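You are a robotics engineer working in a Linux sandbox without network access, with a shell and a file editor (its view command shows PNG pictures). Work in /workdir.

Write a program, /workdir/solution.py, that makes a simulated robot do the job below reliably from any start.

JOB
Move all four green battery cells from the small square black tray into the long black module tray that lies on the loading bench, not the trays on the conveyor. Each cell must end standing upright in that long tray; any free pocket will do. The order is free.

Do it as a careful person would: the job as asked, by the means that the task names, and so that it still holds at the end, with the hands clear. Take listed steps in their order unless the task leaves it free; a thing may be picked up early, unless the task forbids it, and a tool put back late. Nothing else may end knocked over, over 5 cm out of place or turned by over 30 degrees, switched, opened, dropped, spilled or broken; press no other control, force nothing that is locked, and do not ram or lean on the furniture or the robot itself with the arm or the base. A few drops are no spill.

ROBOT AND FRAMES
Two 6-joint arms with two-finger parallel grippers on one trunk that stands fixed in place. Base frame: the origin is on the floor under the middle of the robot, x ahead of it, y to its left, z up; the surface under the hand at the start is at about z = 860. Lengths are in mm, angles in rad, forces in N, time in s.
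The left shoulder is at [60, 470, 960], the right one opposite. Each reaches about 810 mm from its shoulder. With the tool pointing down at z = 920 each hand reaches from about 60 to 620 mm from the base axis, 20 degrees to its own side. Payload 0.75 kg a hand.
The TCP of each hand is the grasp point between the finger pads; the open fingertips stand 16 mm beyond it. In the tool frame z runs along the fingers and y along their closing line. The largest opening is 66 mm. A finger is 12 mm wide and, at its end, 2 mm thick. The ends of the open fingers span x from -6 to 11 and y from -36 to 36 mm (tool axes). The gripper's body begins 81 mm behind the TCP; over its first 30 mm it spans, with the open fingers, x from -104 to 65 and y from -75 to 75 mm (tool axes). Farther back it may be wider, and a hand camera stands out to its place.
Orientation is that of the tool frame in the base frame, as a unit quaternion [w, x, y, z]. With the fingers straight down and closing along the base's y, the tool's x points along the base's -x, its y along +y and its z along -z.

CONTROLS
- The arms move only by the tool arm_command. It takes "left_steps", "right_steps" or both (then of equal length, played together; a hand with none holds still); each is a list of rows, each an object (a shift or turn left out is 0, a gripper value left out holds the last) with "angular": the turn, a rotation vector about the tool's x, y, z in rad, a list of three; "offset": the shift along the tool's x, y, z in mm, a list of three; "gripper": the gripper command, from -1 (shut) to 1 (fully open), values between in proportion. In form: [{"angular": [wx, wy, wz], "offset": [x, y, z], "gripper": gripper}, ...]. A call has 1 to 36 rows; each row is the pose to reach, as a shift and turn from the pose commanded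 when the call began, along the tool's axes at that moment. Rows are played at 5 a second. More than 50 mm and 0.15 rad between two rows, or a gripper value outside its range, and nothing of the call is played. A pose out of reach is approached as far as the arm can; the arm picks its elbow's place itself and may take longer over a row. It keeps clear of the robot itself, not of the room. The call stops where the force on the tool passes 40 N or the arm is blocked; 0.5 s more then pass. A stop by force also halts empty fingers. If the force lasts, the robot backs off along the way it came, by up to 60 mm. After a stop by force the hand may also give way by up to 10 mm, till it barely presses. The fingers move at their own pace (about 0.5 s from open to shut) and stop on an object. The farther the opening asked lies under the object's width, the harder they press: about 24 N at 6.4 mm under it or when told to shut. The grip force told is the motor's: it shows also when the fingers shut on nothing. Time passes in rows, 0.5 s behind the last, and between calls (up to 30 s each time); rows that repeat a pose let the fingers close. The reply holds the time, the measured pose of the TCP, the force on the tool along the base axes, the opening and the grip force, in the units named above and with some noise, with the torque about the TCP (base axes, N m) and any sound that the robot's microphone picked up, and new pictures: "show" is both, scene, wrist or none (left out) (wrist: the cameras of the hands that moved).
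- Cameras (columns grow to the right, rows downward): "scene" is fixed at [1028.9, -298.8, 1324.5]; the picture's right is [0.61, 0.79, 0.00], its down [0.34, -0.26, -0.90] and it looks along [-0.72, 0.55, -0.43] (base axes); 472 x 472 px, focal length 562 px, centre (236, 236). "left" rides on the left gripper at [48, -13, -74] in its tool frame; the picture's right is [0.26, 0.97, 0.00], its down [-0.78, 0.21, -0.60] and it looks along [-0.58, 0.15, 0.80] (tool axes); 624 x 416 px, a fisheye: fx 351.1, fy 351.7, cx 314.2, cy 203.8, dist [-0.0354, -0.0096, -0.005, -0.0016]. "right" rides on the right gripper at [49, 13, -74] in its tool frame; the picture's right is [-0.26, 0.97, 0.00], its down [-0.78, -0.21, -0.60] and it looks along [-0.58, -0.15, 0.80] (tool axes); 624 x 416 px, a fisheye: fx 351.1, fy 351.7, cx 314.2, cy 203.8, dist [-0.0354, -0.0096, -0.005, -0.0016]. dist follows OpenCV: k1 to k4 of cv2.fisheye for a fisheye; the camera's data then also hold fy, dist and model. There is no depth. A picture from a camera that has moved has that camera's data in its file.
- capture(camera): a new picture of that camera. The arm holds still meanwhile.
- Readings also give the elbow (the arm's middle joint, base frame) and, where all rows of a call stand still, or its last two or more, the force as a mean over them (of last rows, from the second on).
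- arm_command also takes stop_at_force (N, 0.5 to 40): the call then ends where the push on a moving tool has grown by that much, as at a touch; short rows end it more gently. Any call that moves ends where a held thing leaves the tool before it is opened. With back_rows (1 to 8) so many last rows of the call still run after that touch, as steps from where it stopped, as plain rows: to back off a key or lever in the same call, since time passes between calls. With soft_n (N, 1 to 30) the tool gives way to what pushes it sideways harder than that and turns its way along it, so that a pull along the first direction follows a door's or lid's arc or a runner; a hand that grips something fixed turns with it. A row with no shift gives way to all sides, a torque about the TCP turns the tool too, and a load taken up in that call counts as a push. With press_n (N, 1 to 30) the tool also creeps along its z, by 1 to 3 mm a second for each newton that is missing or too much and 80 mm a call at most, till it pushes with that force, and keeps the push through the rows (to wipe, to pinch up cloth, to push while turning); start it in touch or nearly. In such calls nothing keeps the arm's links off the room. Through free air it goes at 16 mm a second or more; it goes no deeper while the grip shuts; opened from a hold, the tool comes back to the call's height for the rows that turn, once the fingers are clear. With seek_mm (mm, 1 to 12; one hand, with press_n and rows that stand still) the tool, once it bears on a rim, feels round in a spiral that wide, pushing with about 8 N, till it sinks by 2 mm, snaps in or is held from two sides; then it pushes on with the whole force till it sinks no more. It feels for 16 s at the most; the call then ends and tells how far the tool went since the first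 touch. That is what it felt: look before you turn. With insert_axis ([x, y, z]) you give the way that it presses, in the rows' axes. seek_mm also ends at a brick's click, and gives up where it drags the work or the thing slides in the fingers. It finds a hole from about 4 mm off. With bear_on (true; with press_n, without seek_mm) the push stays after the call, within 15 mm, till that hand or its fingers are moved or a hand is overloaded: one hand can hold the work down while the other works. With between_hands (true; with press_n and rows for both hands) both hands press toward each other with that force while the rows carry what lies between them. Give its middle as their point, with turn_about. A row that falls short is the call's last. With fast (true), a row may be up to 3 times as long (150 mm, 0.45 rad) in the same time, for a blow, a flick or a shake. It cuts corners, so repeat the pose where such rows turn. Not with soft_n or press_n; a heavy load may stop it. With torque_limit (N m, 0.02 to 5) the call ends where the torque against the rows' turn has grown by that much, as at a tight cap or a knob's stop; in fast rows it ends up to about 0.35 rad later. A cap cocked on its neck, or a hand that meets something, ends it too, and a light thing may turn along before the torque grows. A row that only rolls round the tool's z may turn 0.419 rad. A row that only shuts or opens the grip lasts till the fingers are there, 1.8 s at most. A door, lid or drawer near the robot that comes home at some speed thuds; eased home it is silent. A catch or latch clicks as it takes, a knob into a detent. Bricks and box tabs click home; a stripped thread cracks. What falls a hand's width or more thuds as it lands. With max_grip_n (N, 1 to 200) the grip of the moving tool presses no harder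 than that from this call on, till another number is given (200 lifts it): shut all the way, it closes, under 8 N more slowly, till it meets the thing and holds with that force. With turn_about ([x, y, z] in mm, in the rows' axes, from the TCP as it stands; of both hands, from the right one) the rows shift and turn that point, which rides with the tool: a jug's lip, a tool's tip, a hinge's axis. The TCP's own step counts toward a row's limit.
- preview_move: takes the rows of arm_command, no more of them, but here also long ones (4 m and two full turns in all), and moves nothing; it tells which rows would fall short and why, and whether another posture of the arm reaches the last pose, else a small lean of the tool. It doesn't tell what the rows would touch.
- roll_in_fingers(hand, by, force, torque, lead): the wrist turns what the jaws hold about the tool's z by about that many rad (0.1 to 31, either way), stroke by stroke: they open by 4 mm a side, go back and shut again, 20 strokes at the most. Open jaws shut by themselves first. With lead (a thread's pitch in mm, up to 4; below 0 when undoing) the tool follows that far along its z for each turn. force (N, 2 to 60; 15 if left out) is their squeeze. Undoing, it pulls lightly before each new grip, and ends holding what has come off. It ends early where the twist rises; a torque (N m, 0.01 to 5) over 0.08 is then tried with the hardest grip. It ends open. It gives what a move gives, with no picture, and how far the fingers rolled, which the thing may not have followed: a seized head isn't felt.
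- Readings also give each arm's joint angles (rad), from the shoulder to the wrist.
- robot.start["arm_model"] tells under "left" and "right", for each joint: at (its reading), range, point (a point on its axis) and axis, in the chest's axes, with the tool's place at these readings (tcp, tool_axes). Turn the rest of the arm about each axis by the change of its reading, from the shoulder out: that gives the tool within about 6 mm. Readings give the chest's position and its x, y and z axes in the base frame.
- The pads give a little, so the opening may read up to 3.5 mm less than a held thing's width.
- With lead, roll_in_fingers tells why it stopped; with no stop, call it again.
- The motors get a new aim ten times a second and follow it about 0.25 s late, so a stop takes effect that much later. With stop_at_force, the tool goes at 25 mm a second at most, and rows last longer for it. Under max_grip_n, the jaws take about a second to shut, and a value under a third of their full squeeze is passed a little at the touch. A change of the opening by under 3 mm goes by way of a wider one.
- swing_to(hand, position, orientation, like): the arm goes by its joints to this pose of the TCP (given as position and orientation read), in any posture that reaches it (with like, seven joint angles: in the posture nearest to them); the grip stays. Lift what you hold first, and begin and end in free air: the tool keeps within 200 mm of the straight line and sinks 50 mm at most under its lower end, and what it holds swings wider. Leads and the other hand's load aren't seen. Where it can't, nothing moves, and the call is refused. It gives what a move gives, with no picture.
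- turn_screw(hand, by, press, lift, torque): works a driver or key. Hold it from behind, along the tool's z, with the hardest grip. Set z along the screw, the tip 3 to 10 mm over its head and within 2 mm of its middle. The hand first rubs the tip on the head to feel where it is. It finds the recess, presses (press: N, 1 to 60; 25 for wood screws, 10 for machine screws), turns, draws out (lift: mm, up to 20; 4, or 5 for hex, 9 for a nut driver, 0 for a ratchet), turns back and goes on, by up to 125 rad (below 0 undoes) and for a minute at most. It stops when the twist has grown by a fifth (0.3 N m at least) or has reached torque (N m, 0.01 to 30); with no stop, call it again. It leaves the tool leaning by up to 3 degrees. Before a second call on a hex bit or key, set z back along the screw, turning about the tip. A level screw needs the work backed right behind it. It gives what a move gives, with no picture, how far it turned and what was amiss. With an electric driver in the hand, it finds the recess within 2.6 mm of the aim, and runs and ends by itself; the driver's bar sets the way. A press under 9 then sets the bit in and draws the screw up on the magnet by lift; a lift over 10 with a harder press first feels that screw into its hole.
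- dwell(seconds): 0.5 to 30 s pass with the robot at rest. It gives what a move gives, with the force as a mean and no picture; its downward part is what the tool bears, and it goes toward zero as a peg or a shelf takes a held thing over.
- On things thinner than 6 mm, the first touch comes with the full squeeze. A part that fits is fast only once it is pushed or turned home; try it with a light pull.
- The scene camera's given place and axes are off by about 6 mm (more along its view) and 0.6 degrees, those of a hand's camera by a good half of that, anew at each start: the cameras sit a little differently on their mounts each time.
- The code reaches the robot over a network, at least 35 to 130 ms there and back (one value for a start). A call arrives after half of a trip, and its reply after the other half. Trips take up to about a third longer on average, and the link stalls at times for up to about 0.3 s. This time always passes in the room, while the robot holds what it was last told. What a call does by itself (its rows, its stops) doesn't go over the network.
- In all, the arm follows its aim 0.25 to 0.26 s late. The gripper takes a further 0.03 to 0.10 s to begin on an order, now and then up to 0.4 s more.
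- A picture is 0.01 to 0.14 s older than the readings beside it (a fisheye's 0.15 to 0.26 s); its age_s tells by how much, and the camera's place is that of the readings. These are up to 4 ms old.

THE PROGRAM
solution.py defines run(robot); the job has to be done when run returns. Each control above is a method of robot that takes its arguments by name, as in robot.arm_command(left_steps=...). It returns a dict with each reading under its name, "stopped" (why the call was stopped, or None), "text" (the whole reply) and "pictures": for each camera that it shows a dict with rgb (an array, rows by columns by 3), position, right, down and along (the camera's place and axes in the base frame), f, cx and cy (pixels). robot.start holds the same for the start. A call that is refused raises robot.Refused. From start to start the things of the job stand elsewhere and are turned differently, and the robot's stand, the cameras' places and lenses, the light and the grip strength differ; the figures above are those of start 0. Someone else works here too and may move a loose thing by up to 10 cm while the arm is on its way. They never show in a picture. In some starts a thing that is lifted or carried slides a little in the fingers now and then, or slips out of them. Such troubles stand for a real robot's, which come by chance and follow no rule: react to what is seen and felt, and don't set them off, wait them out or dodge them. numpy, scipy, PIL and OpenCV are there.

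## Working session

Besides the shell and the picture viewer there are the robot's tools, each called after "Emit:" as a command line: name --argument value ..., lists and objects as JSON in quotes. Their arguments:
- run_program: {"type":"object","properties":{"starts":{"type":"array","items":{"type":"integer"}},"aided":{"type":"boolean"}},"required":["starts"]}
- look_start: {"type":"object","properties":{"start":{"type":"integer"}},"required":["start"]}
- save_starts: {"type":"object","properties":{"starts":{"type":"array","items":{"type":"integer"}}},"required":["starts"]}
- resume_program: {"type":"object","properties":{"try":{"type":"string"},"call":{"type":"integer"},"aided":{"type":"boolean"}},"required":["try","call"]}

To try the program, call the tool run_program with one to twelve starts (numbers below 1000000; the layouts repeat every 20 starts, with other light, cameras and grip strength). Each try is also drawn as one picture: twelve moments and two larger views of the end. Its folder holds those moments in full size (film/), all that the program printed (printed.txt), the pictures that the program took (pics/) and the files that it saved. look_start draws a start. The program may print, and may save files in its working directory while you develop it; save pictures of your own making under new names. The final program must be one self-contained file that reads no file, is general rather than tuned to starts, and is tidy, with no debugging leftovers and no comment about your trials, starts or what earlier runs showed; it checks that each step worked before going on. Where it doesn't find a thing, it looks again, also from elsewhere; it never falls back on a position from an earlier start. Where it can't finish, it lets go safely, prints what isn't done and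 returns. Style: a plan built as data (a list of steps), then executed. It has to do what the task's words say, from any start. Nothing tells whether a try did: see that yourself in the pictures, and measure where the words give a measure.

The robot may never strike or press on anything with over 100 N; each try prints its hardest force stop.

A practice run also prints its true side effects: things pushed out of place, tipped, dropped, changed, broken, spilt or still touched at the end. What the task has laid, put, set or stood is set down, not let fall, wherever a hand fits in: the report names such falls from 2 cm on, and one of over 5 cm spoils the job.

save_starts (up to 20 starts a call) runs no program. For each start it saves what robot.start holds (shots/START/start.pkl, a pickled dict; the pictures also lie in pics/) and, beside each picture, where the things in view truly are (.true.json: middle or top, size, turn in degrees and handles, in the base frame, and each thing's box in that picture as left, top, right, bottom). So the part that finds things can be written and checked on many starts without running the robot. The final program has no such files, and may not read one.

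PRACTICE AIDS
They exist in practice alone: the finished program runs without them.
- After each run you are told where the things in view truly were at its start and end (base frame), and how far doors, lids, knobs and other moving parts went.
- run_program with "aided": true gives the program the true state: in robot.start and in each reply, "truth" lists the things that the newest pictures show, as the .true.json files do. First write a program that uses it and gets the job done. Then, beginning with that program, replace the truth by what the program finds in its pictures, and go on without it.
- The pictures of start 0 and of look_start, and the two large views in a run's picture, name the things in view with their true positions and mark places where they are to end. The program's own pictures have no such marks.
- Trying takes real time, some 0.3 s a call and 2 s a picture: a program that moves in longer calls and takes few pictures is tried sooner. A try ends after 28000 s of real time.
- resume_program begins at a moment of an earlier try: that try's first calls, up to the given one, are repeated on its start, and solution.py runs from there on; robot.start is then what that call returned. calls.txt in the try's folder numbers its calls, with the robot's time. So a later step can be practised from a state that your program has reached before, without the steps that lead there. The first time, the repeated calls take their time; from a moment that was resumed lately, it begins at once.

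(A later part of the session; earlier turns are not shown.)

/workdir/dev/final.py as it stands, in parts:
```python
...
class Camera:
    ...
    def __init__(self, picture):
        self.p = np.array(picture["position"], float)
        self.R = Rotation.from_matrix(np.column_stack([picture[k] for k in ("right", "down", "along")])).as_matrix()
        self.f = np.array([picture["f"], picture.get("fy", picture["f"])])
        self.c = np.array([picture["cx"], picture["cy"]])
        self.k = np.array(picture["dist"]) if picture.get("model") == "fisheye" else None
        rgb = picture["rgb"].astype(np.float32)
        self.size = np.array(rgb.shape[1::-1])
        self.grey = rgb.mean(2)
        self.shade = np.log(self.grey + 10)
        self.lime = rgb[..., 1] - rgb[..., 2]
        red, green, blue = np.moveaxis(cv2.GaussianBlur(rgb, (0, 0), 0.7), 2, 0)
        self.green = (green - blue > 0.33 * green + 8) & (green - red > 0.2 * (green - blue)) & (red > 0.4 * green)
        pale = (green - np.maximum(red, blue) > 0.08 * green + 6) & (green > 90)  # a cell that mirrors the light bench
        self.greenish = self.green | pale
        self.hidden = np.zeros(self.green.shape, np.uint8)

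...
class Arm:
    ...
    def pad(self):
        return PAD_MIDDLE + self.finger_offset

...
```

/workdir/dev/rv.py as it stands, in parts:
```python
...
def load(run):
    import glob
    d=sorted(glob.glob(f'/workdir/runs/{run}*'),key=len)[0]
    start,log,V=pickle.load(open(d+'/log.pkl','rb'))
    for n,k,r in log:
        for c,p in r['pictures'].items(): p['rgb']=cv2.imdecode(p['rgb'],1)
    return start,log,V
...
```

Emit:
run_program --starts '[3008,3110,3211,3312,3413,3515,3616,3717,3827,3929]'

```text
start 3008: the program ran to its end; ended at 270 s after 184 calls; force stops 0; side effects: none; picture: runs/025_start3008/film.png
truly, at the start (base frame, mm): green battery cell middle [417.0, 107.0, 898.0], turned 180.0 degrees; module tray top [565.0, 46.0, 866.0], turned 180.0 degrees; green battery cell middle [293.0, 107.0, 898.0], turned 180.0 degrees; green battery cell middle [406.0, -16.0, 898.0], turned -180.0 degrees; green battery cell middle [283.0, -16.0, 898.0], turned 180.0 degrees; spare tray middle [360.0, 46.0, 870.0], turned 180.0 degrees; module tray middle [565.0, 46.0, 870.0], turned 180.0 degrees; kitchen scale tare button middle [759.0, 205.0, 879.0], slid to -0.0 (shut 0.0, open 2.0)
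truly, at the end (base frame, mm): green battery cell middle [518.0, 231.0, 898.0], turned -166.0 degrees; module tray top [565.0, 46.0, 866.0], turned -180.0 degrees; green battery cell middle [529.0, 157.0, 898.0], turned -155.0 degrees; green battery cell middle [579.0, 231.0, 898.0], turned -149.0 degrees; green battery cell middle [497.0, 83.0, 898.0], turned -160.0 degrees; sponge middle [450.0, -870.0, 976.0]
truly, parts that move: kitchen scale tare button slides from 0 (shut) to 2 (open) mm: -0 at the start, -0 to -0 on the way, -0 at the end; scan button slides from 0 (shut) to 4 (open) mm: -0 at the start, -0 to -0 on the way, -0 at the end; charger start button slides from 0 (shut) to 4 (open) mm: -0 at the start, -0 to -0 on the way, -0 at the end; charger mode switch turns from -60 (shut) to 60 (open) degrees: 0 at the start, 0 to 0 on the way, 0 at the end
All 4 cells stand in the long tray.

start 3110: the program ran to its end; ended at 277 s after 188 calls; force stops 0; side effects: none; picture: runs/025_start3110/film.png
truly, at the start (base frame, mm): green battery cell middle [367.0, 218.0, 898.0], turned 180.0 degrees; module tray top [536.0, 195.0, 866.0], turned 176.0 degrees; green battery cell middle [243.0, 218.0, 898.0], turned 180.0 degrees; green battery cell middle [356.0, 95.0, 898.0], turned -180.0 degrees; green battery cell middle [233.0, 95.0, 898.0], turned 180.0 degrees; spare tray middle [310.0, 157.0, 870.0], turned 180.0 degrees; module tray middle [536.0, 195.0, 870.0], turned 176.0 degrees; kitchen scale tare button middle [709.0, 105.0, 879.0], slid to -0.0 (shut 0.0, open 2.0); marker pen middle [730.0, -200.0, 869.0], turned -96.0 degrees; scan button middle [782.0, -60.0, 890.0], slid to -0.0 (shut 0.0, open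 4.0); code reader middle [787.0, -60.0, 876.0], turned 180.0 degrees
truly, at the end (base frame, mm): green battery cell middle [496.0, 284.0, 898.0], turned -166.0 degrees; module tray top [536.0, 195.0, 866.0], turned 176.0 degrees; green battery cell middle [524.0, 382.0, 898.0], turned -141.0 degrees; green battery cell middle [561.0, 329.0, 898.0], turned -145.0 degrees; green battery cell middle [502.0, 210.0, 898.0], turned -147.0 degrees; spare tray middle [308.0, 159.0, 870.0], turned 180.0 degrees; charger start button middle [655.0, -366.0, 904.0], slid to -0.0 (shut 0.0, open 4.0); module tray middle [536.0, 195.0, 870.0], turned 176.0 degrees
truly, parts that move: kitchen scale tare button slides from 0 (shut) to 2 (open) mm: -0 at the start, -0 to -0 on the way, -0 at the end; scan button slides from 0 (shut) to 4 (open) mm: -0 at the start, -0 to -0 on the way, -0 at the end; charger start button slides from 0 (shut) to 4 (open) mm: -0 at the start, -0 to -0 on the way, -0 at the end; charger mode switch turns from -60 (shut) to 60 (open) degrees: 0 at the start, 0 to 0 on the way, 0 at the end
All 4 cells stand in the long tray.

start 3211: the program ran to its end; ended at 289 s after 185 calls; force stops 0; side effects: none; picture: runs/025_start3211/film.png
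truly, at the start (base frame, mm): green battery cell middle [367.0, 72.0, 898.0], turned 180.0 degrees; module tray top [515.0, 11.0, 866.0], turned 180.0 degrees; green battery cell middle [243.0, 72.0, 898.0], turned 180.0 degrees; green battery cell middle [356.0, -51.0, 898.0], turned -180.0 degrees; green battery cell middle [233.0, -51.0, 898.0], turned 180.0 degrees; spare tray middle [310.0, 11.0, 870.0], turned 180.0 degrees; module tray middle [515.0, 11.0, 870.0], turned 180.0 degrees; charger start button middle [655.0, -416.0, 904.0], slid to -0.0 (shut 0.0, open 4.0); marker pen middle [730.0, -250.0, 869.0], turned -96.0 degrees; charger mode switch middle [712.0, -429.0, 912.0], turned to 0.0 degrees (shut -60.0, open 60.0); scan button middle [782.0, -110.0, 890.0], slid to -0.0 (shut 0.0, open 4.0); kitchen scale tare button middle [709.0, 55.0, 879.0], slid to -0.0 (shut 0.0, open 2.0); code reader middle [787.0, -110.0, 876.0], turned 180.0 degrees
truly, at the end (base frame, mm): green battery cell middle [530.0, 197.0, 898.0], turned -159.0 degrees; module tray top [515.0, 11.0, 866.0], turned 180.0 degrees; green battery cell middle [469.0, 195.0, 898.0], turned -152.0 degrees; green battery cell middle [468.0, -101.0, 898.0], turned 166.0 degrees; green battery cell middle [479.0, -174.0, 898.0], turned 151.0 degrees; charger start button middle [655.0, -416.0, 904.0], slid to -0.0 (shut 0.0, open 4.0); charger mode switch middle [712.0, -429.0, 912.0], turned to 0.0 degrees (shut -60.0, open 60.0)
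truly, parts that move: charger start button slides from 0 (shut) to 4 (open) mm: -0 at the start, -0 to -0 on the way, -0 at the end; charger mode switch turns from -60 (shut) to 60 (open) degrees: 0 at the start, 0 to 0 on the way, 0 at the end; scan button slides from 0 (shut) to 4 (open) mm: -0 at the start, -0 to -0 on the way, -0 at the end; kitchen scale tare button slides from 0 (shut) to 2 (open) mm: -0 at the start, -0 to -0 on the way, -0 at the end; charger lid turns from 0 (shut) to 100 (open) degrees: 100 at the start, 100 to 100 on the way, 100 at the end
All 4 cells stand in the long tray.

start 3312: the program ran to its end; ended at 304 s after 199 calls; force stops 0; side effects: none; picture: runs/025_start3312/film.png
truly, at the start (base frame, mm): green battery cell middle [399.0, 71.0, 898.0], turned 180.0 degrees; module tray top [547.0, 10.0, 866.0], turned -180.0 degrees; green battery cell middle [275.0, 71.0, 898.0], turned 180.0 degrees; green battery cell middle [388.0, -51.0, 898.0], turned -180.0 degrees; green battery cell middle [265.0, -52.0, 898.0], turned 180.0 degrees; spare tray middle [342.0, 10.0, 870.0], turned 180.0 degrees; module tray middle [547.0, 10.0, 870.0], turned -180.0 degrees; charger start button middle [655.0, -366.0, 904.0], slid to -0.0 (shut 0.0, open 4.0); kitchen scale tare button middle [709.0, 105.0, 879.0], slid to -0.0 (shut 0.0, open 2.0)
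truly, at the end (base frame, mm): green battery cell middle [480.0, 146.0, 898.0], turned -172.0 degrees; module tray top [547.0, 10.0, 866.0], turned -180.0 degrees; green battery cell middle [522.0, 196.0, 898.0], turned -151.0 degrees; green battery cell middle [481.0, -101.0, 898.0], turned 170.0 degrees; green battery cell middle [511.0, -175.0, 898.0], turned 151.0 degrees
truly, parts that move: charger start button slides from 0 (shut) to 4 (open) mm: -0 at the start, -0 to -0 on the way, -0 at the end; kitchen scale tare button slides from 0 (shut) to 2 (open) mm: -0 at the start, -0 to -0 on the way, -0 at the end; charger mode switch turns from -60 (shut) to 60 (open) degrees: 0 at the start, 0 to 0 on the way, 0 at the end; charger lid turns from 0 (shut) to 100 (open) degrees: 100 at the start, 100 to 100 on the way, 100 at the end; scan button slides from 0 (shut) to 4 (open) mm: -0 at the start, -0 to -0 on the way, -0 at the end; charger left contact pin slides from 0 (shut) to 4 (open) mm: -0 at the start, -0 to -0 on the way, -0 at the end
All 4 cells stand in the long tray.

start 3413: the program ran to its end; ended at 251 s after 171 calls; force stops 0; side effects: none; picture: runs/025_start3413/film.png
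truly, at the start (base frame, mm): green battery cell middle [367.0, 154.0, 898.0], turned 180.0 degrees; module tray top [515.0, 93.0, 866.0], turned 180.0 degrees; green battery cell middle [243.0, 154.0, 898.0], turned 180.0 degrees; green battery cell middle [356.0, 31.0, 898.0], turned -180.0 degrees; green battery cell middle [233.0, 31.0, 898.0], turned 180.0 degrees; spare tray middle [310.0, 93.0, 870.0], turned 180.0 degrees; module tray middle [515.0, 93.0, 870.0], turned 180.0 degrees; kitchen scale tare button middle [709.0, 105.0, 879.0], slid to -0.0 (shut 0.0, open 2.0); marker pen middle [730.0, -200.0, 869.0], turned -96.0 degrees
truly, at the end (base frame, mm): green battery cell middle [469.0, 278.0, 898.0], turned -159.0 degrees; module tray top [515.0, 93.0, 866.0], turned 180.0 degrees; green battery cell middle [479.0, 204.0, 898.0], turned -150.0 degrees; green battery cell middle [530.0, 278.0, 898.0], turned -145.0 degrees; green battery cell middle [468.0, 130.0, 898.0], turned -150.0 degrees; charger start button middle [655.0, -366.0, 904.0], slid to -0.0 (shut 0.0, open 4.0); spare tray middle [308.0, 99.0, 870.0], turned 179.0 degrees
truly, parts that move: kitchen scale tare button slides from 0 (shut) to 2 (open) mm: -0 at the start, -0 to -0 on the way, -0 at the end; charger mode switch turns from -60 (shut) to 60 (open) degrees: 0 at the start, 0 to 0 on the way, 0 at the end; charger start button slides from 0 (shut) to 4 (open) mm: -0 at the start, -0 to -0 on the way, -0 at the end; scan button slides from 0 (shut) to 4 (open) mm: -0 at the start, -0 to -0 on the way, -0 at the end
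All 4 cells stand in the long tray.

start 3515: the program ran to its end; ended at 272 s after 191 calls; force stops 0; side effects: none; picture: runs/025_start3515/film.png
truly, at the start (base frame, mm): green battery cell middle [417.0, 259.0, 898.0], turned 180.0 degrees; module tray top [565.0, 198.0, 866.0], turned 180.0 degrees; green battery cell middle [293.0, 259.0, 898.0], turned 180.0 degrees; green battery cell middle [406.0, 136.0, 898.0], turned -180.0 degrees; green battery cell middle [283.0, 136.0, 898.0], turned 180.0 degrees; spare tray middle [360.0, 198.0, 870.0], turned 180.0 degrees; module tray middle [565.0, 198.0, 870.0], turned 180.0 degrees
truly, at the end (base frame, mm): green battery cell middle [519.0, 284.0, 898.0], turned -172.0 degrees; module tray top [565.0, 198.0, 866.0], turned 180.0 degrees; green battery cell middle [519.0, 383.0, 898.0], turned -147.0 degrees; green battery cell middle [560.0, 333.0, 898.0], turned -148.0 degrees; green battery cell middle [518.0, 186.0, 898.0], turned -154.0 degrees; spare tray middle [356.0, 204.0, 870.0], turned -180.0 degrees; sponge middle [450.0, -870.0, 976.0]; module tray middle [565.0, 198.0, 870.0], turned 180.0 degrees
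truly, parts that move: kitchen scale tare button slides from 0 (shut) to 2 (open) mm: -0 at the start, -0 to -0 on the way, -0 at the end; scan button slides from 0 (shut) to 4 (open) mm: -0 at the start, -0 to -0 on the way, -0 at the end
All 4 cells stand in the long tray.

start 3616: the program ran to its end; ended at 269 s after 175 calls; force stops 0; side effects: none; picture: runs/025_start3616/film.png
truly, at the start (base frame, mm): green battery cell middle [467.0, 124.0, 898.0], turned 180.0 degrees; module tray top [615.0, 63.0, 866.0], turned -180.0 degrees; green battery cell middle [343.0, 124.0, 898.0], turned 180.0 degrees; green battery cell middle [456.0, 2.0, 898.0], turned -180.0 degrees; green battery cell middle [333.0, 1.0, 898.0], turned 180.0 degrees; spare tray middle [410.0, 63.0, 870.0], turned 180.0 degrees; module tray middle [615.0, 63.0, 870.0], turned -180.0 degrees
truly, at the end (base frame, mm): green battery cell middle [556.0, 176.0, 898.0], turned -172.0 degrees; module tray top [613.0, 64.0, 866.0], turned 180.0 degrees; green battery cell middle [547.0, 250.0, 898.0], turned -155.0 degrees; green battery cell middle [608.0, 250.0, 898.0], turned -152.0 degrees; green battery cell middle [546.0, 102.0, 898.0], turned -158.0 degrees
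truly, parts that move: kitchen scale tare button slides from 0 (shut) to 2 (open) mm: -0 at the start, -0 to -0 on the way, -0 at the end; scan button slides from 0 (shut) to 4 (open) mm: -0 at the start, -0 to -0 on the way, -0 at the end
All 4 cells stand in the long tray.

start 3717: the program ran to its end; ended at 258 s after 179 calls; force stops 0; side effects: none; picture: runs/025_start3717/film.png
truly, at the start (base frame, mm): green battery cell middle [335.0, 121.0, 898.0], turned 180.0 degrees; module tray top [504.0, 86.0, 866.0], turned -179.0 degrees; green battery cell middle [211.0, 121.0, 898.0], turned 180.0 degrees; green battery cell middle [324.0, -2.0, 898.0], turned -180.0 degrees; green battery cell middle [201.0, -2.0, 898.0], turned 180.0 degrees; spare tray middle [278.0, 60.0, 870.0], turned 180.0 degrees; module tray middle [504.0, 86.0, 870.0], turned -179.0 degrees; kitchen scale tare button middle [709.0, 155.0, 879.0], slid to -0.0 (shut 0.0, open 2.0); marker pen middle [730.0, -150.0, 869.0], turned -96.0 degrees
truly, at the end (base frame, mm): green battery cell middle [475.0, 271.0, 898.0], turned -147.0 degrees; module tray top [504.0, 86.0, 866.0], turned -179.0 degrees; green battery cell middle [466.0, 197.0, 898.0], turned -146.0 degrees; green battery cell middle [457.0, 122.0, 898.0], turned -162.0 degrees; green battery cell middle [527.0, 246.0, 898.0], turned -128.0 degrees; charger start button middle [655.0, -316.0, 904.0], slid to -0.0 (shut 0.0, open 4.0)
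truly, parts that move: kitchen scale tare button slides from 0 (shut) to 2 (open) mm: -0 at the start, -0 to -0 on the way, -0 at the end; scan button slides from 0 (shut) to 4 (open) mm: -0 at the start, -0 to -0 on the way, -0 at the end; charger start button slides from 0 (shut) to 4 (open) mm: -0 at the start, -0 to -0 on the way, -0 at the end
All 4 cells stand in the long tray.

start 3827: the program ran to its end; ended at 277 s after 182 calls; force stops 0; side effects: none; picture: runs/025_start3827/film.png
truly, at the start (base frame, mm): green battery cell middle [467.0, 176.0, 898.0], turned 180.0 degrees; module tray top [615.0, 115.0, 866.0], turned 180.0 degrees; green battery cell middle [343.0, 176.0, 898.0], turned 180.0 degrees; green battery cell middle [456.0, 53.0, 898.0], turned -180.0 degrees; green battery cell middle [333.0, 53.0, 898.0], turned 180.0 degrees; spare tray middle [410.0, 115.0, 870.0], turned 180.0 degrees; module tray middle [615.0, 115.0, 870.0], turned 180.0 degrees
truly, at the end (base frame, mm): green battery cell middle [569.0, 300.0, 898.0], turned -162.0 degrees; module tray top [615.0, 115.0, 866.0], turned 180.0 degrees; green battery cell middle [558.0, 225.0, 898.0], turned -161.0 degrees; green battery cell middle [548.0, 152.0, 898.0], turned -166.0 degrees; green battery cell middle [610.0, 251.0, 898.0], turned -144.0 degrees; spare tray middle [408.0, 118.0, 870.0], turned -180.0 degrees
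truly, parts that move: kitchen scale tare button slides from 0 (shut) to 2 (open) mm: -0 at the start, -0 to -0 on the way, -0 at the end; scan button slides from 0 (shut) to 4 (open) mm: -0 at the start, -0 to -0 on the way, -0 at the end
All 4 cells stand in the long tray.

start 3929: the program ran to its end; ended at 264 s after 175 calls; force stops 0; side effects: none; picture: runs/025_start3929/film.png
truly, at the start (base frame, mm): green battery cell middle [417.0, -70.0, 898.0], turned 180.0 degrees; module tray top [611.0, -67.0, 866.0], turned 180.0 degrees; green battery cell middle [293.0, -70.0, 898.0], turned 180.0 degrees; green battery cell middle [406.0, -193.0, 898.0], turned -180.0 degrees; green battery cell middle [282.0, -193.0, 898.0], turned 180.0 degrees; spare tray middle [360.0, -131.0, 870.0], turned 180.0 degrees; module tray middle [611.0, -67.0, 870.0], turned 180.0 degrees; kitchen scale tare button middle [759.0, 5.0, 879.0], slid to -0.0 (shut 0.0, open 2.0)
truly, at the end (base frame, mm): green battery cell middle [553.0, -104.0, 898.0], turned 166.0 degrees; module tray top [611.0, -67.0, 866.0], turned 180.0 degrees; green battery cell middle [635.0, -252.0, 898.0], turned 136.0 degrees; green battery cell middle [574.0, -252.0, 898.0], turned 162.0 degrees; green battery cell middle [543.0, -177.0, 898.0], turned 156.0 degrees; spare tray middle [358.0, -137.0, 870.0], turned 180.0 degrees; charger start button middle [705.0, -466.0, 904.0], slid to -0.0 (shut 0.0, open 4.0)
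truly, parts that move: kitchen scale tare button slides from 0 (shut) to 2 (open) mm: -0 at the start, -0 to -0 on the way, -0 at the end; charger start button slides from 0 (shut) to 4 (open) mm: -0 at the start, -0 to -0 on the way, -0 at the end; charger mode switch turns from -60 (shut) to 60 (open) degrees: 0 at the start, 0 to 0 on the way, 0 at the end; scan button slides from 0 (shut) to 4 (open) mm: -0 at the start, -0 to -0 on the way, -0 at the end; charger lid turns from 0 (shut) to 100 (open) degrees: 100 at the start, 100 to 100 on the way, 100 at the end; charger left contact pin slides from 0 (shut) to 4 (open) mm: -0 at the start, -0 to -0 on the way, -0 at the end; charger right contact pin slides from 0 (shut) to 4 (open) mm: -0 at the start, -0 to -0 on the way, -0 at the end
All 4 cells stand in the long tray.
```

```bash
cd /workdir && md5sum solution.py dev/final_run023.py && ls runs | tail -12 && for d in runs/025_*; do echo $d: $(cat $d/printed.txt); done
```

```text
d96b0295b7166049067b18403eca328c  solution.py
d96b0295b7166049067b18403eca328c  dev/final_run023.py
024_start5
024_start9
025_start3008
025_start3110
025_start3211
025_start3312
025_start3413
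025_start3515
025_start3616
025_start3717
025_start3827
025_start3929
runs/025_start3008: All 4 cells stand in the long tray.
runs/025_start3110: All 4 cells stand in the long tray.
runs/025_start3211: All 4 cells stand in the long tray.
runs/025_start3312: All 4 cells stand in the long tray.
runs/025_start3413: All 4 cells stand in the long tray.
runs/025_start3515: All 4 cells stand in the long tray.
runs/025_start3616: All 4 cells stand in the long tray.
runs/025_start3717: All 4 cells stand in the long tray.
runs/025_start3827: All 4 cells stand in the long tray.
runs/025_start3929: All 4 cells stand in the long tray.
```

View /workdir/runs/025_start3929/film.png

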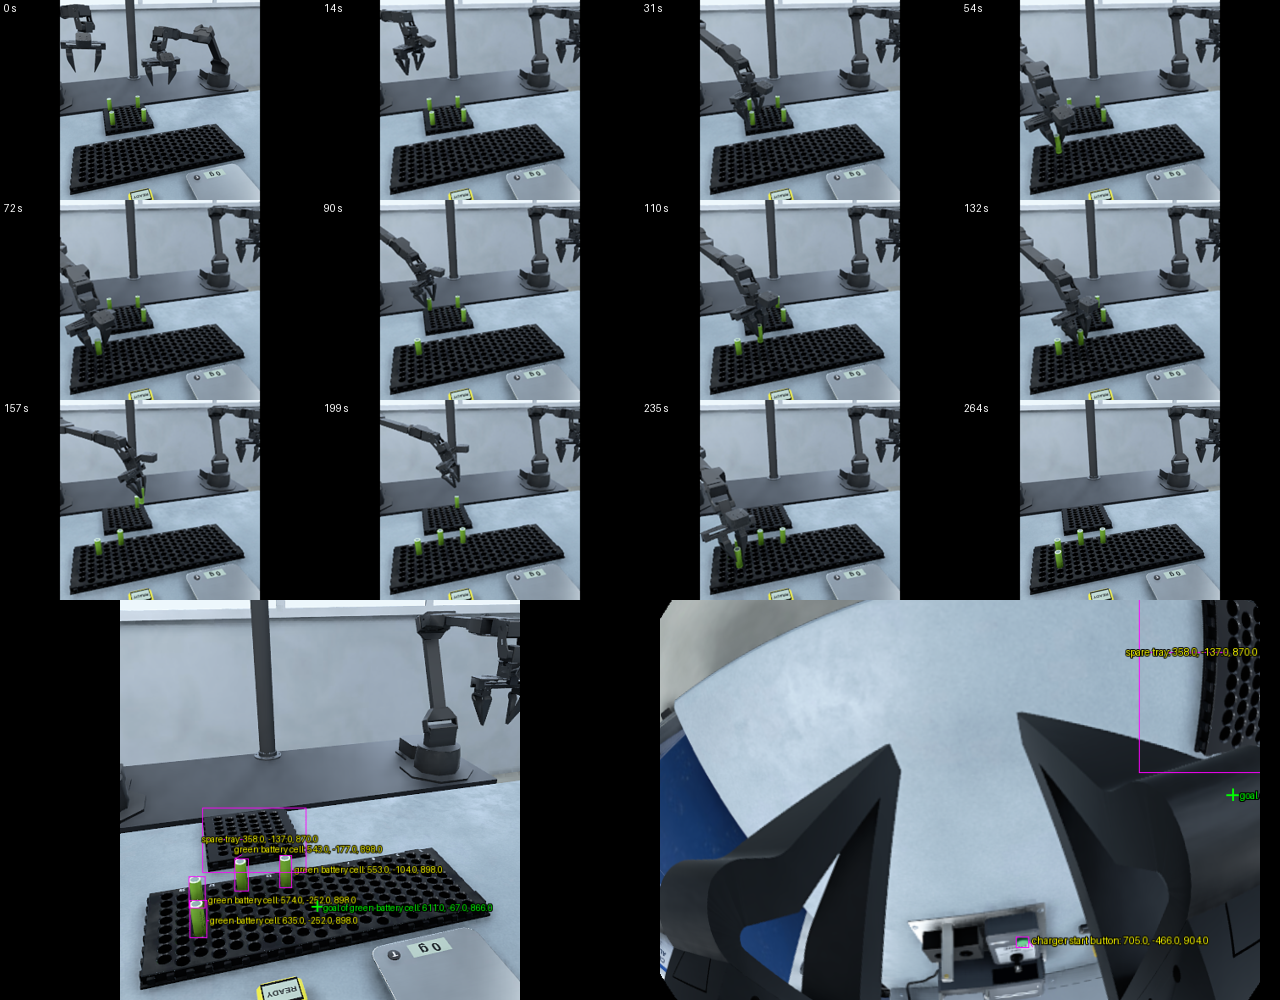

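Emit:
run_program --starts '[4000,4101,4202,4303,4404,4505,4606,4714,4818,4919]'

```text
start 4000: the program ran to its end; ended at 300 s after 208 calls; force stops 0; side effects: none; picture: runs/026_start4000/film.png
truly, at the start (base frame, mm): green battery cell middle [400.0, 171.0, 898.0], turned 180.0 degrees; module tray top [548.0, 110.0, 866.0], turned 180.0 degrees; green battery cell middle [276.0, 171.0, 898.0], turned 180.0 degrees; green battery cell middle [389.0, 48.0, 898.0], turned -180.0 degrees; green battery cell middle [266.0, 48.0, 898.0], turned 180.0 degrees; spare tray middle [343.0, 110.0, 870.0], turned 180.0 degrees; module tray middle [548.0, 110.0, 870.0], turned 180.0 degrees; kitchen scale tare button middle [709.0, 205.0, 879.0], slid to -0.0 (shut 0.0, open 2.0)
truly, at the end (base frame, mm): green battery cell middle [512.0, 221.0, 898.0], turned -165.0 degrees; module tray top [548.0, 110.0, 866.0], turned 180.0 degrees; green battery cell middle [502.0, 295.0, 898.0], turned -141.0 degrees; green battery cell middle [563.0, 295.0, 898.0], turned -146.0 degrees; green battery cell middle [501.0, 147.0, 898.0], turned -150.0 degrees; spare tray middle [340.0, 116.0, 870.0], turned 180.0 degrees; sponge middle [400.0, -870.0, 976.0]
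truly, parts that move: kitchen scale tare button slides from 0 (shut) to 2 (open) mm: -0 at the start, -0 to -0 on the way, -0 at the end; charger start button slides from 0 (shut) to 4 (open) mm: -0 at the start, -0 to -0 on the way, -0 at the end; scan button slides from 0 (shut) to 4 (open) mm: -0 at the start, -0 to -0 on the way, -0 at the end
All 4 cells stand in the long tray.

start 4101: the program ran to its end; ended at 290 s after 195 calls; force stops 0; side effects: none; picture: runs/026_start4101/film.png
truly, at the start (base frame, mm): green battery cell middle [367.0, -17.0, 898.0], turned 180.0 degrees; module tray top [529.0, -19.0, 866.0], turned 180.0 degrees; green battery cell middle [243.0, -17.0, 898.0], turned 180.0 degrees; green battery cell middle [356.0, -140.0, 898.0], turned -180.0 degrees; green battery cell middle [233.0, -140.0, 898.0], turned 180.0 degrees; spare tray middle [310.0, -78.0, 870.0], turned 180.0 degrees; module tray middle [529.0, -19.0, 870.0], turned 180.0 degrees
truly, at the end (base frame, mm): green battery cell middle [545.0, 166.0, 898.0], turned -154.0 degrees; module tray top [529.0, -19.0, 866.0], turned 180.0 degrees; green battery cell middle [483.0, 166.0, 898.0], turned -148.0 degrees; green battery cell middle [482.0, -131.0, 898.0], turned 172.0 degrees; green battery cell middle [492.0, -204.0, 898.0], turned 149.0 degrees; spare tray middle [306.0, -78.0, 870.0], turned 180.0 degrees; charger mode switch middle [712.0, -379.0, 912.0], turned to 0.0 degrees (shut -60.0, open 60.0)
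truly, parts that move: charger start button slides from 0 (shut) to 4 (open) mm: -0 at the start, -0 to -0 on the way, -0 at the end; charger mode switch turns from -60 (shut) to 60 (open) degrees: 0 at the start, 0 to 0 on the way, 0 at the end; charger lid turns from 0 (shut) to 100 (open) degrees: 100 at the start, 100 to 100 on the way, 100 at the end; scan button slides from 0 (shut) to 4 (open) mm: -0 at the start, -0 to -0 on the way, -0 at the end; kitchen scale tare button slides from 0 (shut) to 2 (open) mm: -0 at the start, -0 to -0 on the way, -0 at the end; charger left contact pin slides from 0 (shut) to 4 (open) mm: -0 at the start, -0 to -0 on the way, -0 at the end; charger right contact pin slides from 0 (shut) to 4 (open) mm: -0 at the start, -0 to -0 on the way, -0 at the end
All 4 cells stand in the long tray.

start 4202: the program ran to its end; ended at 262 s after 174 calls; force stops 0; side effects: none; picture: runs/026_start4202/film.png
truly, at the start (base frame, mm): green battery cell middle [367.0, 260.0, 898.0], turned 180.0 degrees; module tray top [515.0, 199.0, 866.0], turned -180.0 degrees; green battery cell middle [243.0, 260.0, 898.0], turned 180.0 degrees; green battery cell middle [356.0, 138.0, 898.0], turned -180.0 degrees; green battery cell middle [233.0, 137.0, 898.0], turned 180.0 degrees; charger start button middle [655.0, -316.0, 904.0], slid to -0.0 (shut 0.0, open 4.0); spare tray middle [310.0, 199.0, 870.0], turned 180.0 degrees; charger mode switch middle [712.0, -329.0, 912.0], turned to 0.0 degrees (shut -60.0, open 60.0); charger lid middle [767.0, -425.0, 1004.0], turned to 100.0 degrees (shut 0.0, open 100.0); module tray middle [515.0, 199.0, 870.0], turned -180.0 degrees
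truly, at the end (base frame, mm): green battery cell middle [469.0, 385.0, 898.0], turned -158.0 degrees; module tray top [515.0, 199.0, 866.0], turned 180.0 degrees; green battery cell middle [469.0, 286.0, 898.0], turned -160.0 degrees; green battery cell middle [530.0, 385.0, 898.0], turned -142.0 degrees; green battery cell middle [531.0, 285.0, 898.0], turned -137.0 degrees; spare tray middle [305.0, 206.0, 870.0], turned -180.0 degrees; module tray middle [515.0, 199.0, 870.0], turned 180.0 degrees; charger start button middle [655.0, -316.0, 904.0], slid to -0.0 (shut 0.0, open 4.0)
truly, parts that move: charger start button slides from 0 (shut) to 4 (open) mm: -0 at the start, -0 to -0 on the way, -0 at the end; charger mode switch turns from -60 (shut) to 60 (open) degrees: 0 at the start, 0 to 0 on the way, 0 at the end; charger lid turns from 0 (shut) to 100 (open) degrees: 100 at the start, 100 to 100 on the way, 100 at the end; kitchen scale tare button slides from 0 (shut) to 2 (open) mm: -0 at the start, -0 to -0 on the way, -0 at the end; scan button slides from 0 (shut) to 4 (open) mm: -0 at the start, -0 to -0 on the way, -0 at the end
All 4 cells stand in the long tray.

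start 4303: the program ran to its end; ended at 309 s after 201 calls; force stops 0; side effects: none; picture: runs/026_start4303/film.png
truly, at the start (base frame, mm): green battery cell middle [367.0, -33.0, 898.0], turned 180.0 degrees; module tray top [515.0, -94.0, 866.0], turned 180.0 degrees; green battery cell middle [243.0, -33.0, 898.0], turned 180.0 degrees; green battery cell middle [356.0, -156.0, 898.0], turned -180.0 degrees; green battery cell middle [233.0, -156.0, 898.0], turned 180.0 degrees; spare tray middle [310.0, -94.0, 870.0], turned 180.0 degrees; module tray middle [515.0, -94.0, 870.0], turned 180.0 degrees; charger start button middle [655.0, -416.0, 904.0], slid to -0.0 (shut 0.0, open 4.0); charger mode switch middle [712.0, -429.0, 912.0], turned to 0.0 degrees (shut -60.0, open 60.0); marker pen middle [730.0, -250.0, 869.0], turned -96.0 degrees; charger lid middle [767.0, -525.0, 1004.0], turned to 100.0 degrees (shut 0.0, open 100.0); charger right contact pin middle [756.0, -545.0, 1026.0], slid to -0.0 (shut 0.0, open 4.0); kitchen scale tare button middle [709.0, 55.0, 879.0], slid to -0.0 (shut 0.0, open 2.0); insulating tape middle [830.0, -250.0, 869.0], turned 180.0 degrees; scan button middle [782.0, -110.0, 890.0], slid to -0.0 (shut 0.0, open 4.0); code reader middle [787.0, -110.0, 876.0], turned 180.0 degrees
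truly, at the end (base frame, mm): green battery cell middle [479.0, -131.0, 898.0], turned 158.0 degrees; module tray top [515.0, -94.0, 866.0], turned 180.0 degrees; green battery cell middle [541.0, -280.0, 898.0], turned 135.0 degrees; green battery cell middle [469.0, -205.0, 898.0], turned 167.0 degrees; green battery cell middle [479.0, -279.0, 898.0], turned 140.0 degrees; charger start button middle [655.0, -416.0, 904.0], slid to -0.0 (shut 0.0, open 4.0); spare tray middle [309.0, -98.0, 870.0], turned -179.0 degrees; charger mode switch middle [712.0, -429.0, 912.0], turned to 0.0 degrees (shut -60.0, open 60.0)
truly, parts that move: charger start button slides from 0 (shut) to 4 (open) mm: -0 at the start, -0 to -0 on the way, -0 at the end; charger mode switch turns from -60 (shut) to 60 (open) degrees: 0 at the start, 0 to 0 on the way, 0 at the end; charger lid turns from 0 (shut) to 100 (open) degrees: 100 at the start, 100 to 100 on the way, 100 at the end; charger right contact pin slides from 0 (shut) to 4 (open) mm: -0 at the start, -0 to -0 on the way, -0 at the end; kitchen scale tare button slides from 0 (shut) to 2 (open) mm: -0 at the start, -0 to -0 on the way, -0 at the end; scan button slides from 0 (shut) to 4 (open) mm: -0 at the start, -0 to -0 on the way, -0 at the end; charger left contact pin slides from 0 (shut) to 4 (open) mm: -0 at the start, -0 to -0 on the way, -0 at the end
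All 4 cells stand in the long tray.

start 4404: the program ran to its end; ended at 261 s after 175 calls; force stops 0; side effects: none; picture: runs/026_start4404/film.png
truly, at the start (base frame, mm): green battery cell middle [367.0, -76.0, 898.0], turned 180.0 degrees; module tray top [515.0, -137.0, 866.0], turned 180.0 degrees; green battery cell middle [243.0, -76.0, 898.0], turned 180.0 degrees; green battery cell middle [356.0, -199.0, 898.0], turned -180.0 degrees; green battery cell middle [232.0, -199.0, 898.0], turned 180.0 degrees; spare tray middle [310.0, -137.0, 870.0], turned 180.0 degrees; module tray middle [515.0, -137.0, 870.0], turned 180.0 degrees; charger start button middle [655.0, -416.0, 904.0], slid to -0.0 (shut 0.0, open 4.0); charger mode switch middle [712.0, -429.0, 912.0], turned to 0.0 degrees (shut -60.0, open 60.0); charger lid middle [767.0, -525.0, 1004.0], turned to 100.0 degrees (shut 0.0, open 100.0); kitchen scale tare button middle [709.0, 55.0, 879.0], slid to -0.0 (shut 0.0, open 2.0)
truly, at the end (base frame, mm): green battery cell middle [530.0, -298.0, 898.0], turned 156.0 degrees; module tray top [515.0, -137.0, 866.0], turned 180.0 degrees; green battery cell middle [479.0, -174.0, 898.0], turned 150.0 degrees; green battery cell middle [479.0, -322.0, 898.0], turned 157.0 degrees; green battery cell middle [469.0, -249.0, 898.0], turned 150.0 degrees; spare tray middle [308.0, -142.0, 870.0], turned -180.0 degrees; charger start button middle [655.0, -416.0, 904.0], slid to -0.0 (shut 0.0, open 4.0); charger mode switch middle [712.0, -429.0, 912.0], turned to 0.0 degrees (shut -60.0, open 60.0); module tray middle [515.0, -137.0, 870.0], turned 180.0 degrees
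truly, parts that move: charger start button slides from 0 (shut) to 4 (open) mm: -0 at the start, -0 to -0 on the way, -0 at the end; charger mode switch turns from -60 (shut) to 60 (open) degrees: 0 at the start, 0 to 0 on the way, 0 at the end; charger lid turns from 0 (shut) to 100 (open) degrees: 100 at the start, 100 to 100 on the way, 100 at the end; kitchen scale tare button slides from 0 (shut) to 2 (open) mm: -0 at the start, -0 to -0 on the way, -0 at the end; scan button slides from 0 (shut) to 4 (open) mm: -0 at the start, -0 to -0 on the way, -0 at the end; charger left contact pin slides from 0 (shut) to 4 (open) mm: -0 at the start, -0 to -0 on the way, -0 at the end; charger right contact pin slides from 0 (shut) to 4 (open) mm: -0 at the start, -0 to -0 on the way, -0 at the end
All 4 cells stand in the long tray.

start 4505: the program ran to its end; ended at 269 s after 185 calls; force stops 0; side effects: none; picture: runs/026_start4505/film.png
truly, at the start (base frame, mm): green battery cell middle [367.0, 207.0, 898.0], turned 180.0 degrees; module tray top [515.0, 146.0, 866.0], turned 180.0 degrees; green battery cell middle [243.0, 207.0, 898.0], turned 180.0 degrees; green battery cell middle [356.0, 84.0, 898.0], turned -180.0 degrees; green battery cell middle [233.0, 84.0, 898.0], turned 180.0 degrees; spare tray middle [310.0, 146.0, 870.0], turned 180.0 degrees; module tray middle [515.0, 146.0, 870.0], turned 180.0 degrees
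truly, at the end (base frame, mm): green battery cell middle [469.0, 331.0, 898.0], turned -155.0 degrees; module tray top [515.0, 146.0, 866.0], turned 180.0 degrees; green battery cell middle [469.0, 232.0, 898.0], turned -153.0 degrees; green battery cell middle [531.0, 331.0, 898.0], turned -136.0 degrees; green battery cell middle [479.0, 159.0, 898.0], turned -150.0 degrees; spare tray middle [309.0, 149.0, 870.0], turned -179.0 degrees; sponge middle [400.0, -870.0, 976.0]; module tray middle [515.0, 146.0, 870.0], turned 180.0 degrees; charger start button middle [655.0, -266.0, 904.0], slid to -0.0 (shut 0.0, open 4.0)
truly, parts that move: charger start button slides from 0 (shut) to 4 (open) mm: -0 at the start, -0 to -0 on the way, -0 at the end; kitchen scale tare button slides from 0 (shut) to 2 (open) mm: -0 at the start, -0 to -0 on the way, -0 at the end; scan button slides from 0 (shut) to 4 (open) mm: -0 at the start, -0 to -0 on the way, -0 at the end
All 4 cells stand in the long tray.

start 4606: the program ran to its end; ended at 570 s after 337 calls; force stops 0; side effects: none; picture: runs/026_start4606/film.png
truly, at the start (base frame, mm): green battery cell middle [367.0, 91.0, 898.0], turned 180.0 degrees; module tray top [515.0, 30.0, 866.0], turned -180.0 degrees; green battery cell middle [243.0, 91.0, 898.0], turned 180.0 degrees; green battery cell middle [356.0, -31.0, 898.0], turned -180.0 degrees; green battery cell middle [233.0, -32.0, 898.0], turned 180.0 degrees; spare tray middle [310.0, 30.0, 870.0], turned 180.0 degrees; module tray middle [515.0, 30.0, 870.0], turned -180.0 degrees
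truly, at the end (base frame, mm): green battery cell middle [469.0, 216.0, 898.0], turned -167.0 degrees; module tray top [515.0, 30.0, 866.0], turned 180.0 degrees; green battery cell middle [479.0, 141.0, 898.0], turned -155.0 degrees; green battery cell middle [468.0, -81.0, 898.0], turned -22.0 degrees; green battery cell middle [479.0, -156.0, 898.0], turned 149.0 degrees; sponge middle [400.0, -870.0, 976.0]; charger start button middle [655.0, -266.0, 904.0], slid to -0.0 (shut 0.0, open 4.0)
truly, parts that move: charger start button slides from 0 (shut) to 4 (open) mm: -0 at the start, -0 to -0 on the way, -0 at the end; scan button slides from 0 (shut) to 4 (open) mm: -0 at the start, -0 to -0 on the way, -0 at the end; kitchen scale tare button slides from 0 (shut) to 2 (open) mm: -0 at the start, -0 to -0 on the way, -0 at the end; charger mode switch turns from -60 (shut) to 60 (open) degrees: 0 at the start, 0 to 0 on the way, 0 at the end; charger left contact pin slides from 0 (shut) to 4 (open) mm: -0 at the start, -0 to -0 on the way, -0 at the end; charger lid turns from 0 (shut) to 100 (open) degrees: 100 at the start, 100 to 100 on the way, 100 at the end; charger right contact pin slides from 0 (shut) to 4 (open) mm: -0 at the start, -0 to -0 on the way, -0 at the end; top drawer cabinet drawer slides from 0 (shut) to 375 (open) mm: 0 at the start, 0 to 0 on the way, 0 at the end
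Trouble: the right arm was stopped: stopped in row 1 (right hand): the held thing left the tool; the commanded pose is now the measured one
Trouble: the right arm was stopped: stopped in row 3 (right hand): the held thing left the tool; the commanded pose is now the measured one
All 4 cells stand in the long tray.

start 4714: the program ran to its end; ended at 323 s after 213 calls; force stops 0; side effects: none; picture: runs/026_start4714/film.png
truly, at the start (base frame, mm): green battery cell middle [367.0, 95.0, 898.0], turned 180.0 degrees; module tray top [515.0, 34.0, 866.0], turned -180.0 degrees; green battery cell middle [243.0, 95.0, 898.0], turned 180.0 degrees; green battery cell middle [356.0, -27.0, 898.0], turned -180.0 degrees; green battery cell middle [233.0, -28.0, 898.0], turned 180.0 degrees; spare tray middle [310.0, 34.0, 870.0], turned 180.0 degrees; module tray middle [515.0, 34.0, 870.0], turned -180.0 degrees; kitchen scale tare button middle [709.0, 205.0, 879.0], slid to -0.0 (shut 0.0, open 2.0)
truly, at the end (base frame, mm): green battery cell middle [469.0, 219.0, 898.0], turned -166.0 degrees; module tray top [515.0, 34.0, 866.0], turned -180.0 degrees; green battery cell middle [479.0, 145.0, 898.0], turned -154.0 degrees; green battery cell middle [448.0, -77.0, 898.0], turned 170.0 degrees; green battery cell middle [479.0, -151.0, 898.0], turned 153.0 degrees; sponge middle [400.0, -870.0, 976.0]
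truly, parts that move: kitchen scale tare button slides from 0 (shut) to 2 (open) mm: -0 at the start, -0 to -0 on the way, -0 at the end; charger start button slides from 0 (shut) to 4 (open) mm: -0 at the start, -0 to -0 on the way, -0 at the end; scan button slides from 0 (shut) to 4 (open) mm: -0 at the start, -0 to -0 on the way, -0 at the end; charger mode switch turns from -60 (shut) to 60 (open) degrees: 0 at the start, 0 to 0 on the way, 0 at the end; charger left contact pin slides from 0 (shut) to 4 (open) mm: -0 at the start, -0 to -0 on the way, -0 at the end; charger lid turns from 0 (shut) to 100 (open) degrees: 100 at the start, 100 to 100 on the way, 100 at the end; charger right contact pin slides from 0 (shut) to 4 (open) mm: -0 at the start, -0 to -0 on the way, -0 at the end
All 4 cells stand in the long tray.

start 4818: the program ran to its end; ended at 304 s after 202 calls; force stops 0; side effects: none; picture: runs/026_start4818/film.png
truly, at the start (base frame, mm): green battery cell middle [409.0, 21.0, 898.0], turned 180.0 degrees; module tray top [557.0, -40.0, 866.0], turned -180.0 degrees; green battery cell middle [285.0, 21.0, 898.0], turned 180.0 degrees; green battery cell middle [398.0, -101.0, 898.0], turned -180.0 degrees; green battery cell middle [275.0, -102.0, 898.0], turned 180.0 degrees; spare tray middle [352.0, -40.0, 870.0], turned 180.0 degrees; module tray middle [557.0, -40.0, 870.0], turned -180.0 degrees
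truly, at the end (base frame, mm): green battery cell middle [500.0, 71.0, 898.0], turned -176.0 degrees; module tray top [557.0, -40.0, 866.0], turned -180.0 degrees; green battery cell middle [510.0, 146.0, 898.0], turned -151.0 degrees; green battery cell middle [510.0, -151.0, 898.0], turned 168.0 degrees; green battery cell middle [521.0, -225.0, 898.0], turned 147.0 degrees; charger start button middle [655.0, -416.0, 904.0], slid to -0.0 (shut 0.0, open 4.0); charger mode switch middle [712.0, -429.0, 912.0], turned to 0.0 degrees (shut -60.0, open 60.0)
truly, parts that move: charger start button slides from 0 (shut) to 4 (open) mm: -0 at the start, -0 to -0 on the way, -0 at the end; charger mode switch turns from -60 (shut) to 60 (open) degrees: 0 at the start, 0 to 0 on the way, 0 at the end; scan button slides from 0 (shut) to 4 (open) mm: -0 at the start, -0 to -0 on the way, -0 at the end; kitchen scale tare button slides from 0 (shut) to 2 (open) mm: -0 at the start, -0 to -0 on the way, -0 at the end; charger lid turns from 0 (shut) to 100 (open) degrees: 100 at the start, 100 to 100 on the way, 100 at the end; charger left contact pin slides from 0 (shut) to 4 (open) mm: -0 at the start, -0 to -0 on the way, -0 at the end; charger right contact pin slides from 0 (shut) to 4 (open) mm: -0 at the start, -0 to -0 on the way, -0 at the end
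All 4 cells stand in the long tray.

start 4919: the program ran to its end; ended at 293 s after 203 calls; force stops 0; side effects: none; picture: runs/026_start4919/film.png
truly, at the start (base frame, mm): green battery cell middle [367.0, 129.0, 898.0], turned 180.0 degrees; module tray top [549.0, 85.0, 866.0], turned 180.0 degrees; green battery cell middle [243.0, 129.0, 898.0], turned 180.0 degrees; green battery cell middle [356.0, 6.0, 898.0], turned -180.0 degrees; green battery cell middle [233.0, 6.0, 898.0], turned 180.0 degrees; spare tray middle [310.0, 68.0, 870.0], turned 180.0 degrees; module tray middle [549.0, 85.0, 870.0], turned 180.0 degrees; kitchen scale tare button middle [709.0, 55.0, 879.0], slid to -0.0 (shut 0.0, open 2.0)
truly, at the end (base frame, mm): green battery cell middle [513.0, 196.0, 898.0], turned -165.0 degrees; module tray top [549.0, 85.0, 866.0], turned 180.0 degrees; green battery cell middle [503.0, 270.0, 898.0], turned -141.0 degrees; green battery cell middle [565.0, 270.0, 898.0], turned -141.0 degrees; green battery cell middle [482.0, 122.0, 898.0], turned -154.0 degrees; charger start button middle [655.0, -416.0, 904.0], slid to -0.0 (shut 0.0, open 4.0); charger mode switch middle [712.0, -429.0, 912.0], turned to 0.0 degrees (shut -60.0, open 60.0); spare tray middle [307.0, 73.0, 870.0], turned 180.0 degrees
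truly, parts that move: kitchen scale tare button slides from 0 (shut) to 2 (open) mm: -0 at the start, -0 to -0 on the way, -0 at the end; charger mode switch turns from -60 (shut) to 60 (open) degrees: 0 at the start, 0 to 0 on the way, 0 at the end; charger start button slides from 0 (shut) to 4 (open) mm: -0 at the start, -0 to -0 on the way, -0 at the end; scan button slides from 0 (shut) to 4 (open) mm: -0 at the start, -0 to -0 on the way, -0 at the end
All 4 cells stand in the long tray.
```

View /workdir/runs/026_start4606/film.png

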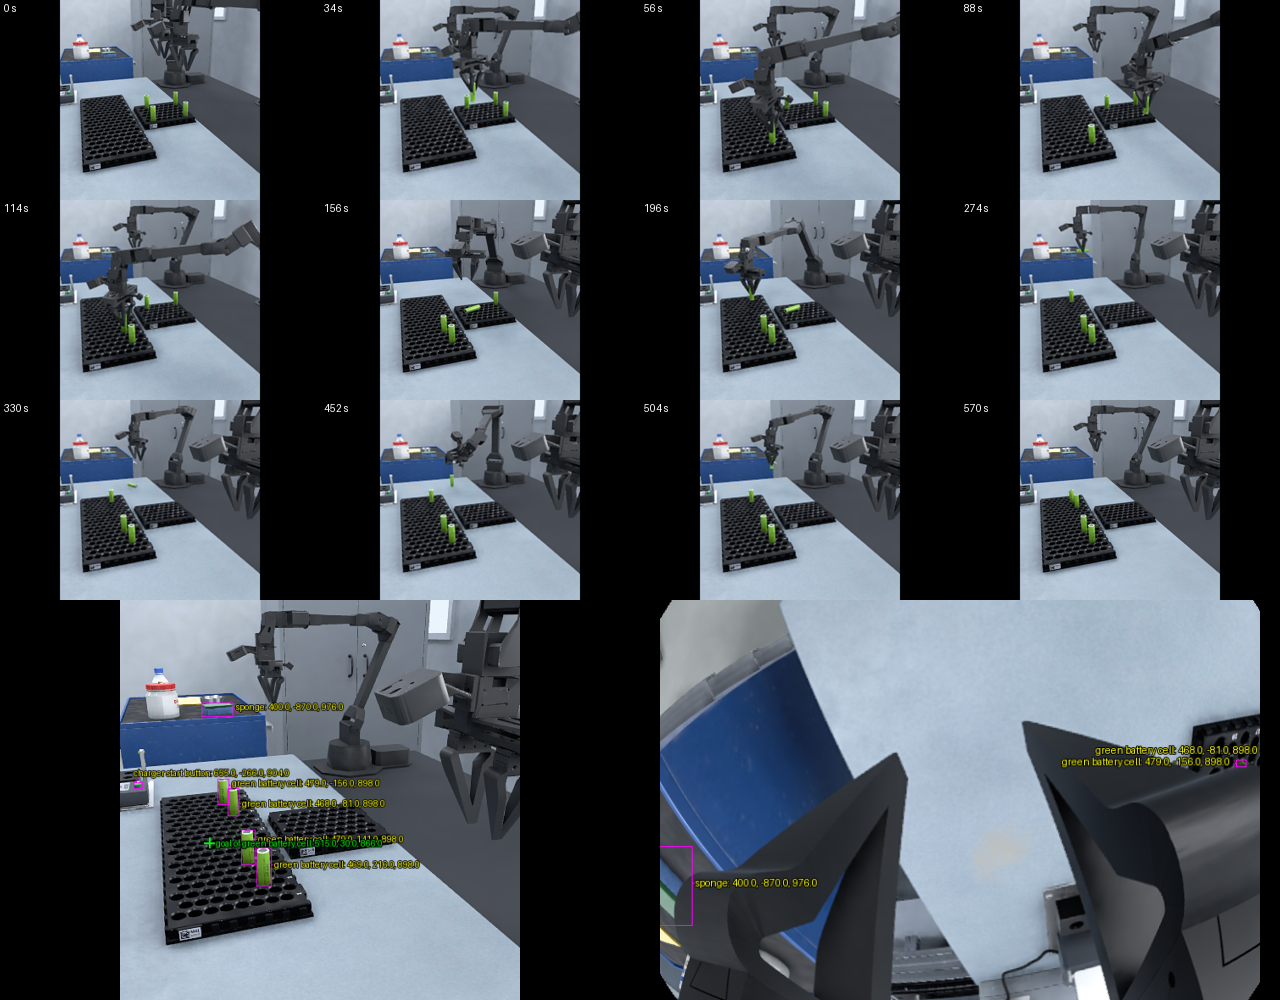

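```bash
cd /workdir && md5sum solution.py && ls runs/026_start4606 && cat runs/026_start4606/printed.txt && head -5 runs/026_start4606/calls.txt | cut -c1-200; grep -n -i "left the\|stop" runs/026_start4606/calls.txt | cut -c1-220 | head -20; ls runs/026_start4606/pics | grep png | tr '\n' ' '
```

```text
d96b0295b7166049067b18403eca328c  solution.py
calls.txt
film
film.png
pics
printed.txt
solution.py
Trouble: the right arm was stopped: stopped in row 1 (right hand): the held thing left the tool; the commanded pose is now the measured one
Trouble: the right arm was stopped: stopped in row 3 (right hand): the held thing left the tool; the commanded pose is now the measured one
All 4 cells stand in the long tray.
1 1.3 s capture
2 5.0 s arm_command
3 8.4 s arm_command
4 9.1 s arm_command
5 11.1 s arm_command
000_left.png 000_right.png 000_scene.png 001_scene.png 005_left.png 009_left.png 011_left.png 015_left.png 017_left.png 020_left.png 025_left.png 028_left.png 032_left.png 035_left.png 051_left.png 056_left.png 060_left.png 064_left.png 066_left.png 069_left.png 074_left.png 077_left.png 080_left.png 083_left.png 099_left.png 104_left.png 109_right.png 112_right.png 116_right.png 118_right.png 120_right.png 125_right.png 127_scene.png 129_right.png 132_right.png 136_right.png 138_right.png 140_right.png 145_right.png 147_right.png 151_right.png 153_right.png 173_right.png 178_right.png 181_right.png 185_right.png 190_right.png 192_right.png 195_right.png 196_right.png 199_right.png 201_right.png 204_right.png 206_right.png 208_right.png 210_right.png 213_right.png 216_right.png 224_scene.png 226_right.png 228_right.png 231_left.png 235_right.png 238_left.png 242_right.png 246_right.png 251_right.png 254_right.png 256_right.png 257_right.png 263_scene.png 265_right.png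 267_right.png 270_left.png 274_right.png 277_left.png 281_right.png 285_right.png 290_right.png 292_right.png 294_right.png 295_right.png 300_right.png 303_right.png 311_scene.png 313_right.png 315_right.png 318_left.png 321_right.png 325_left.png 329_right.png 332_right.png 334_right.png 336_right.png 341_right.png 343_right.png 346_right.png 348_right.png 365_right.png 369_right.png 371_scene.png 373_right.png 375_right.png 378_left.png 380_left.png 
```

```bash
cd /workdir && python3 - <<'EOF'
import cv2,numpy as np,json
d='runs/026_start4606/pics/'
names=['120_right','125_right','127_scene','196_right','199_right','213_right','216_right','224_scene','226_right','257_right','263_scene','265_right','295_right','303_right','311_scene','365_right']
ims=[]
for n in names:
    im=cv2.imread(d+n+'.png'); im=cv2.resize(im,(390,260) if 'scene' not in n else (260,260))
    im=np.pad(im,((0,0),(0,390-im.shape[1]),(0,0)))
    cv2.putText(im,n,(4,18),0,0.6,(255,0,255),2); ims.append(im)
cv2.imwrite('pics/slips4606.png',np.vstack([np.hstack(ims[i:i+4]) for i in range(0,16,4)]))
for n in names:
    j=json.load(open(d+n+'.json')); print(n,np.round(j['position']),j.get('time_s',''))
EOF
```

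```text
120_right [315. -59. 982.] 
125_right [ 314.  -60. 1080.] 
127_scene [ 574.  827. 1218.] 
196_right [295.  13. 968.] 
199_right [ 289.    7. 1059.] 
213_right [ 318. -479. 1131.] 
216_right [ 323. -359. 1000.] 
224_scene [ 574.  827. 1218.] 
226_right [ 228. -416. 1137.] 
257_right [ 346. -408.  959.] 
263_scene [ 574.  827. 1218.] 
265_right [ 224. -422. 1136.] 
295_right [ 341. -405.  959.] 
303_right [ 308. -319.  956.] 
311_scene [ 574.  827. 1218.] 
365_right [ 417. -105.  964.] 
```

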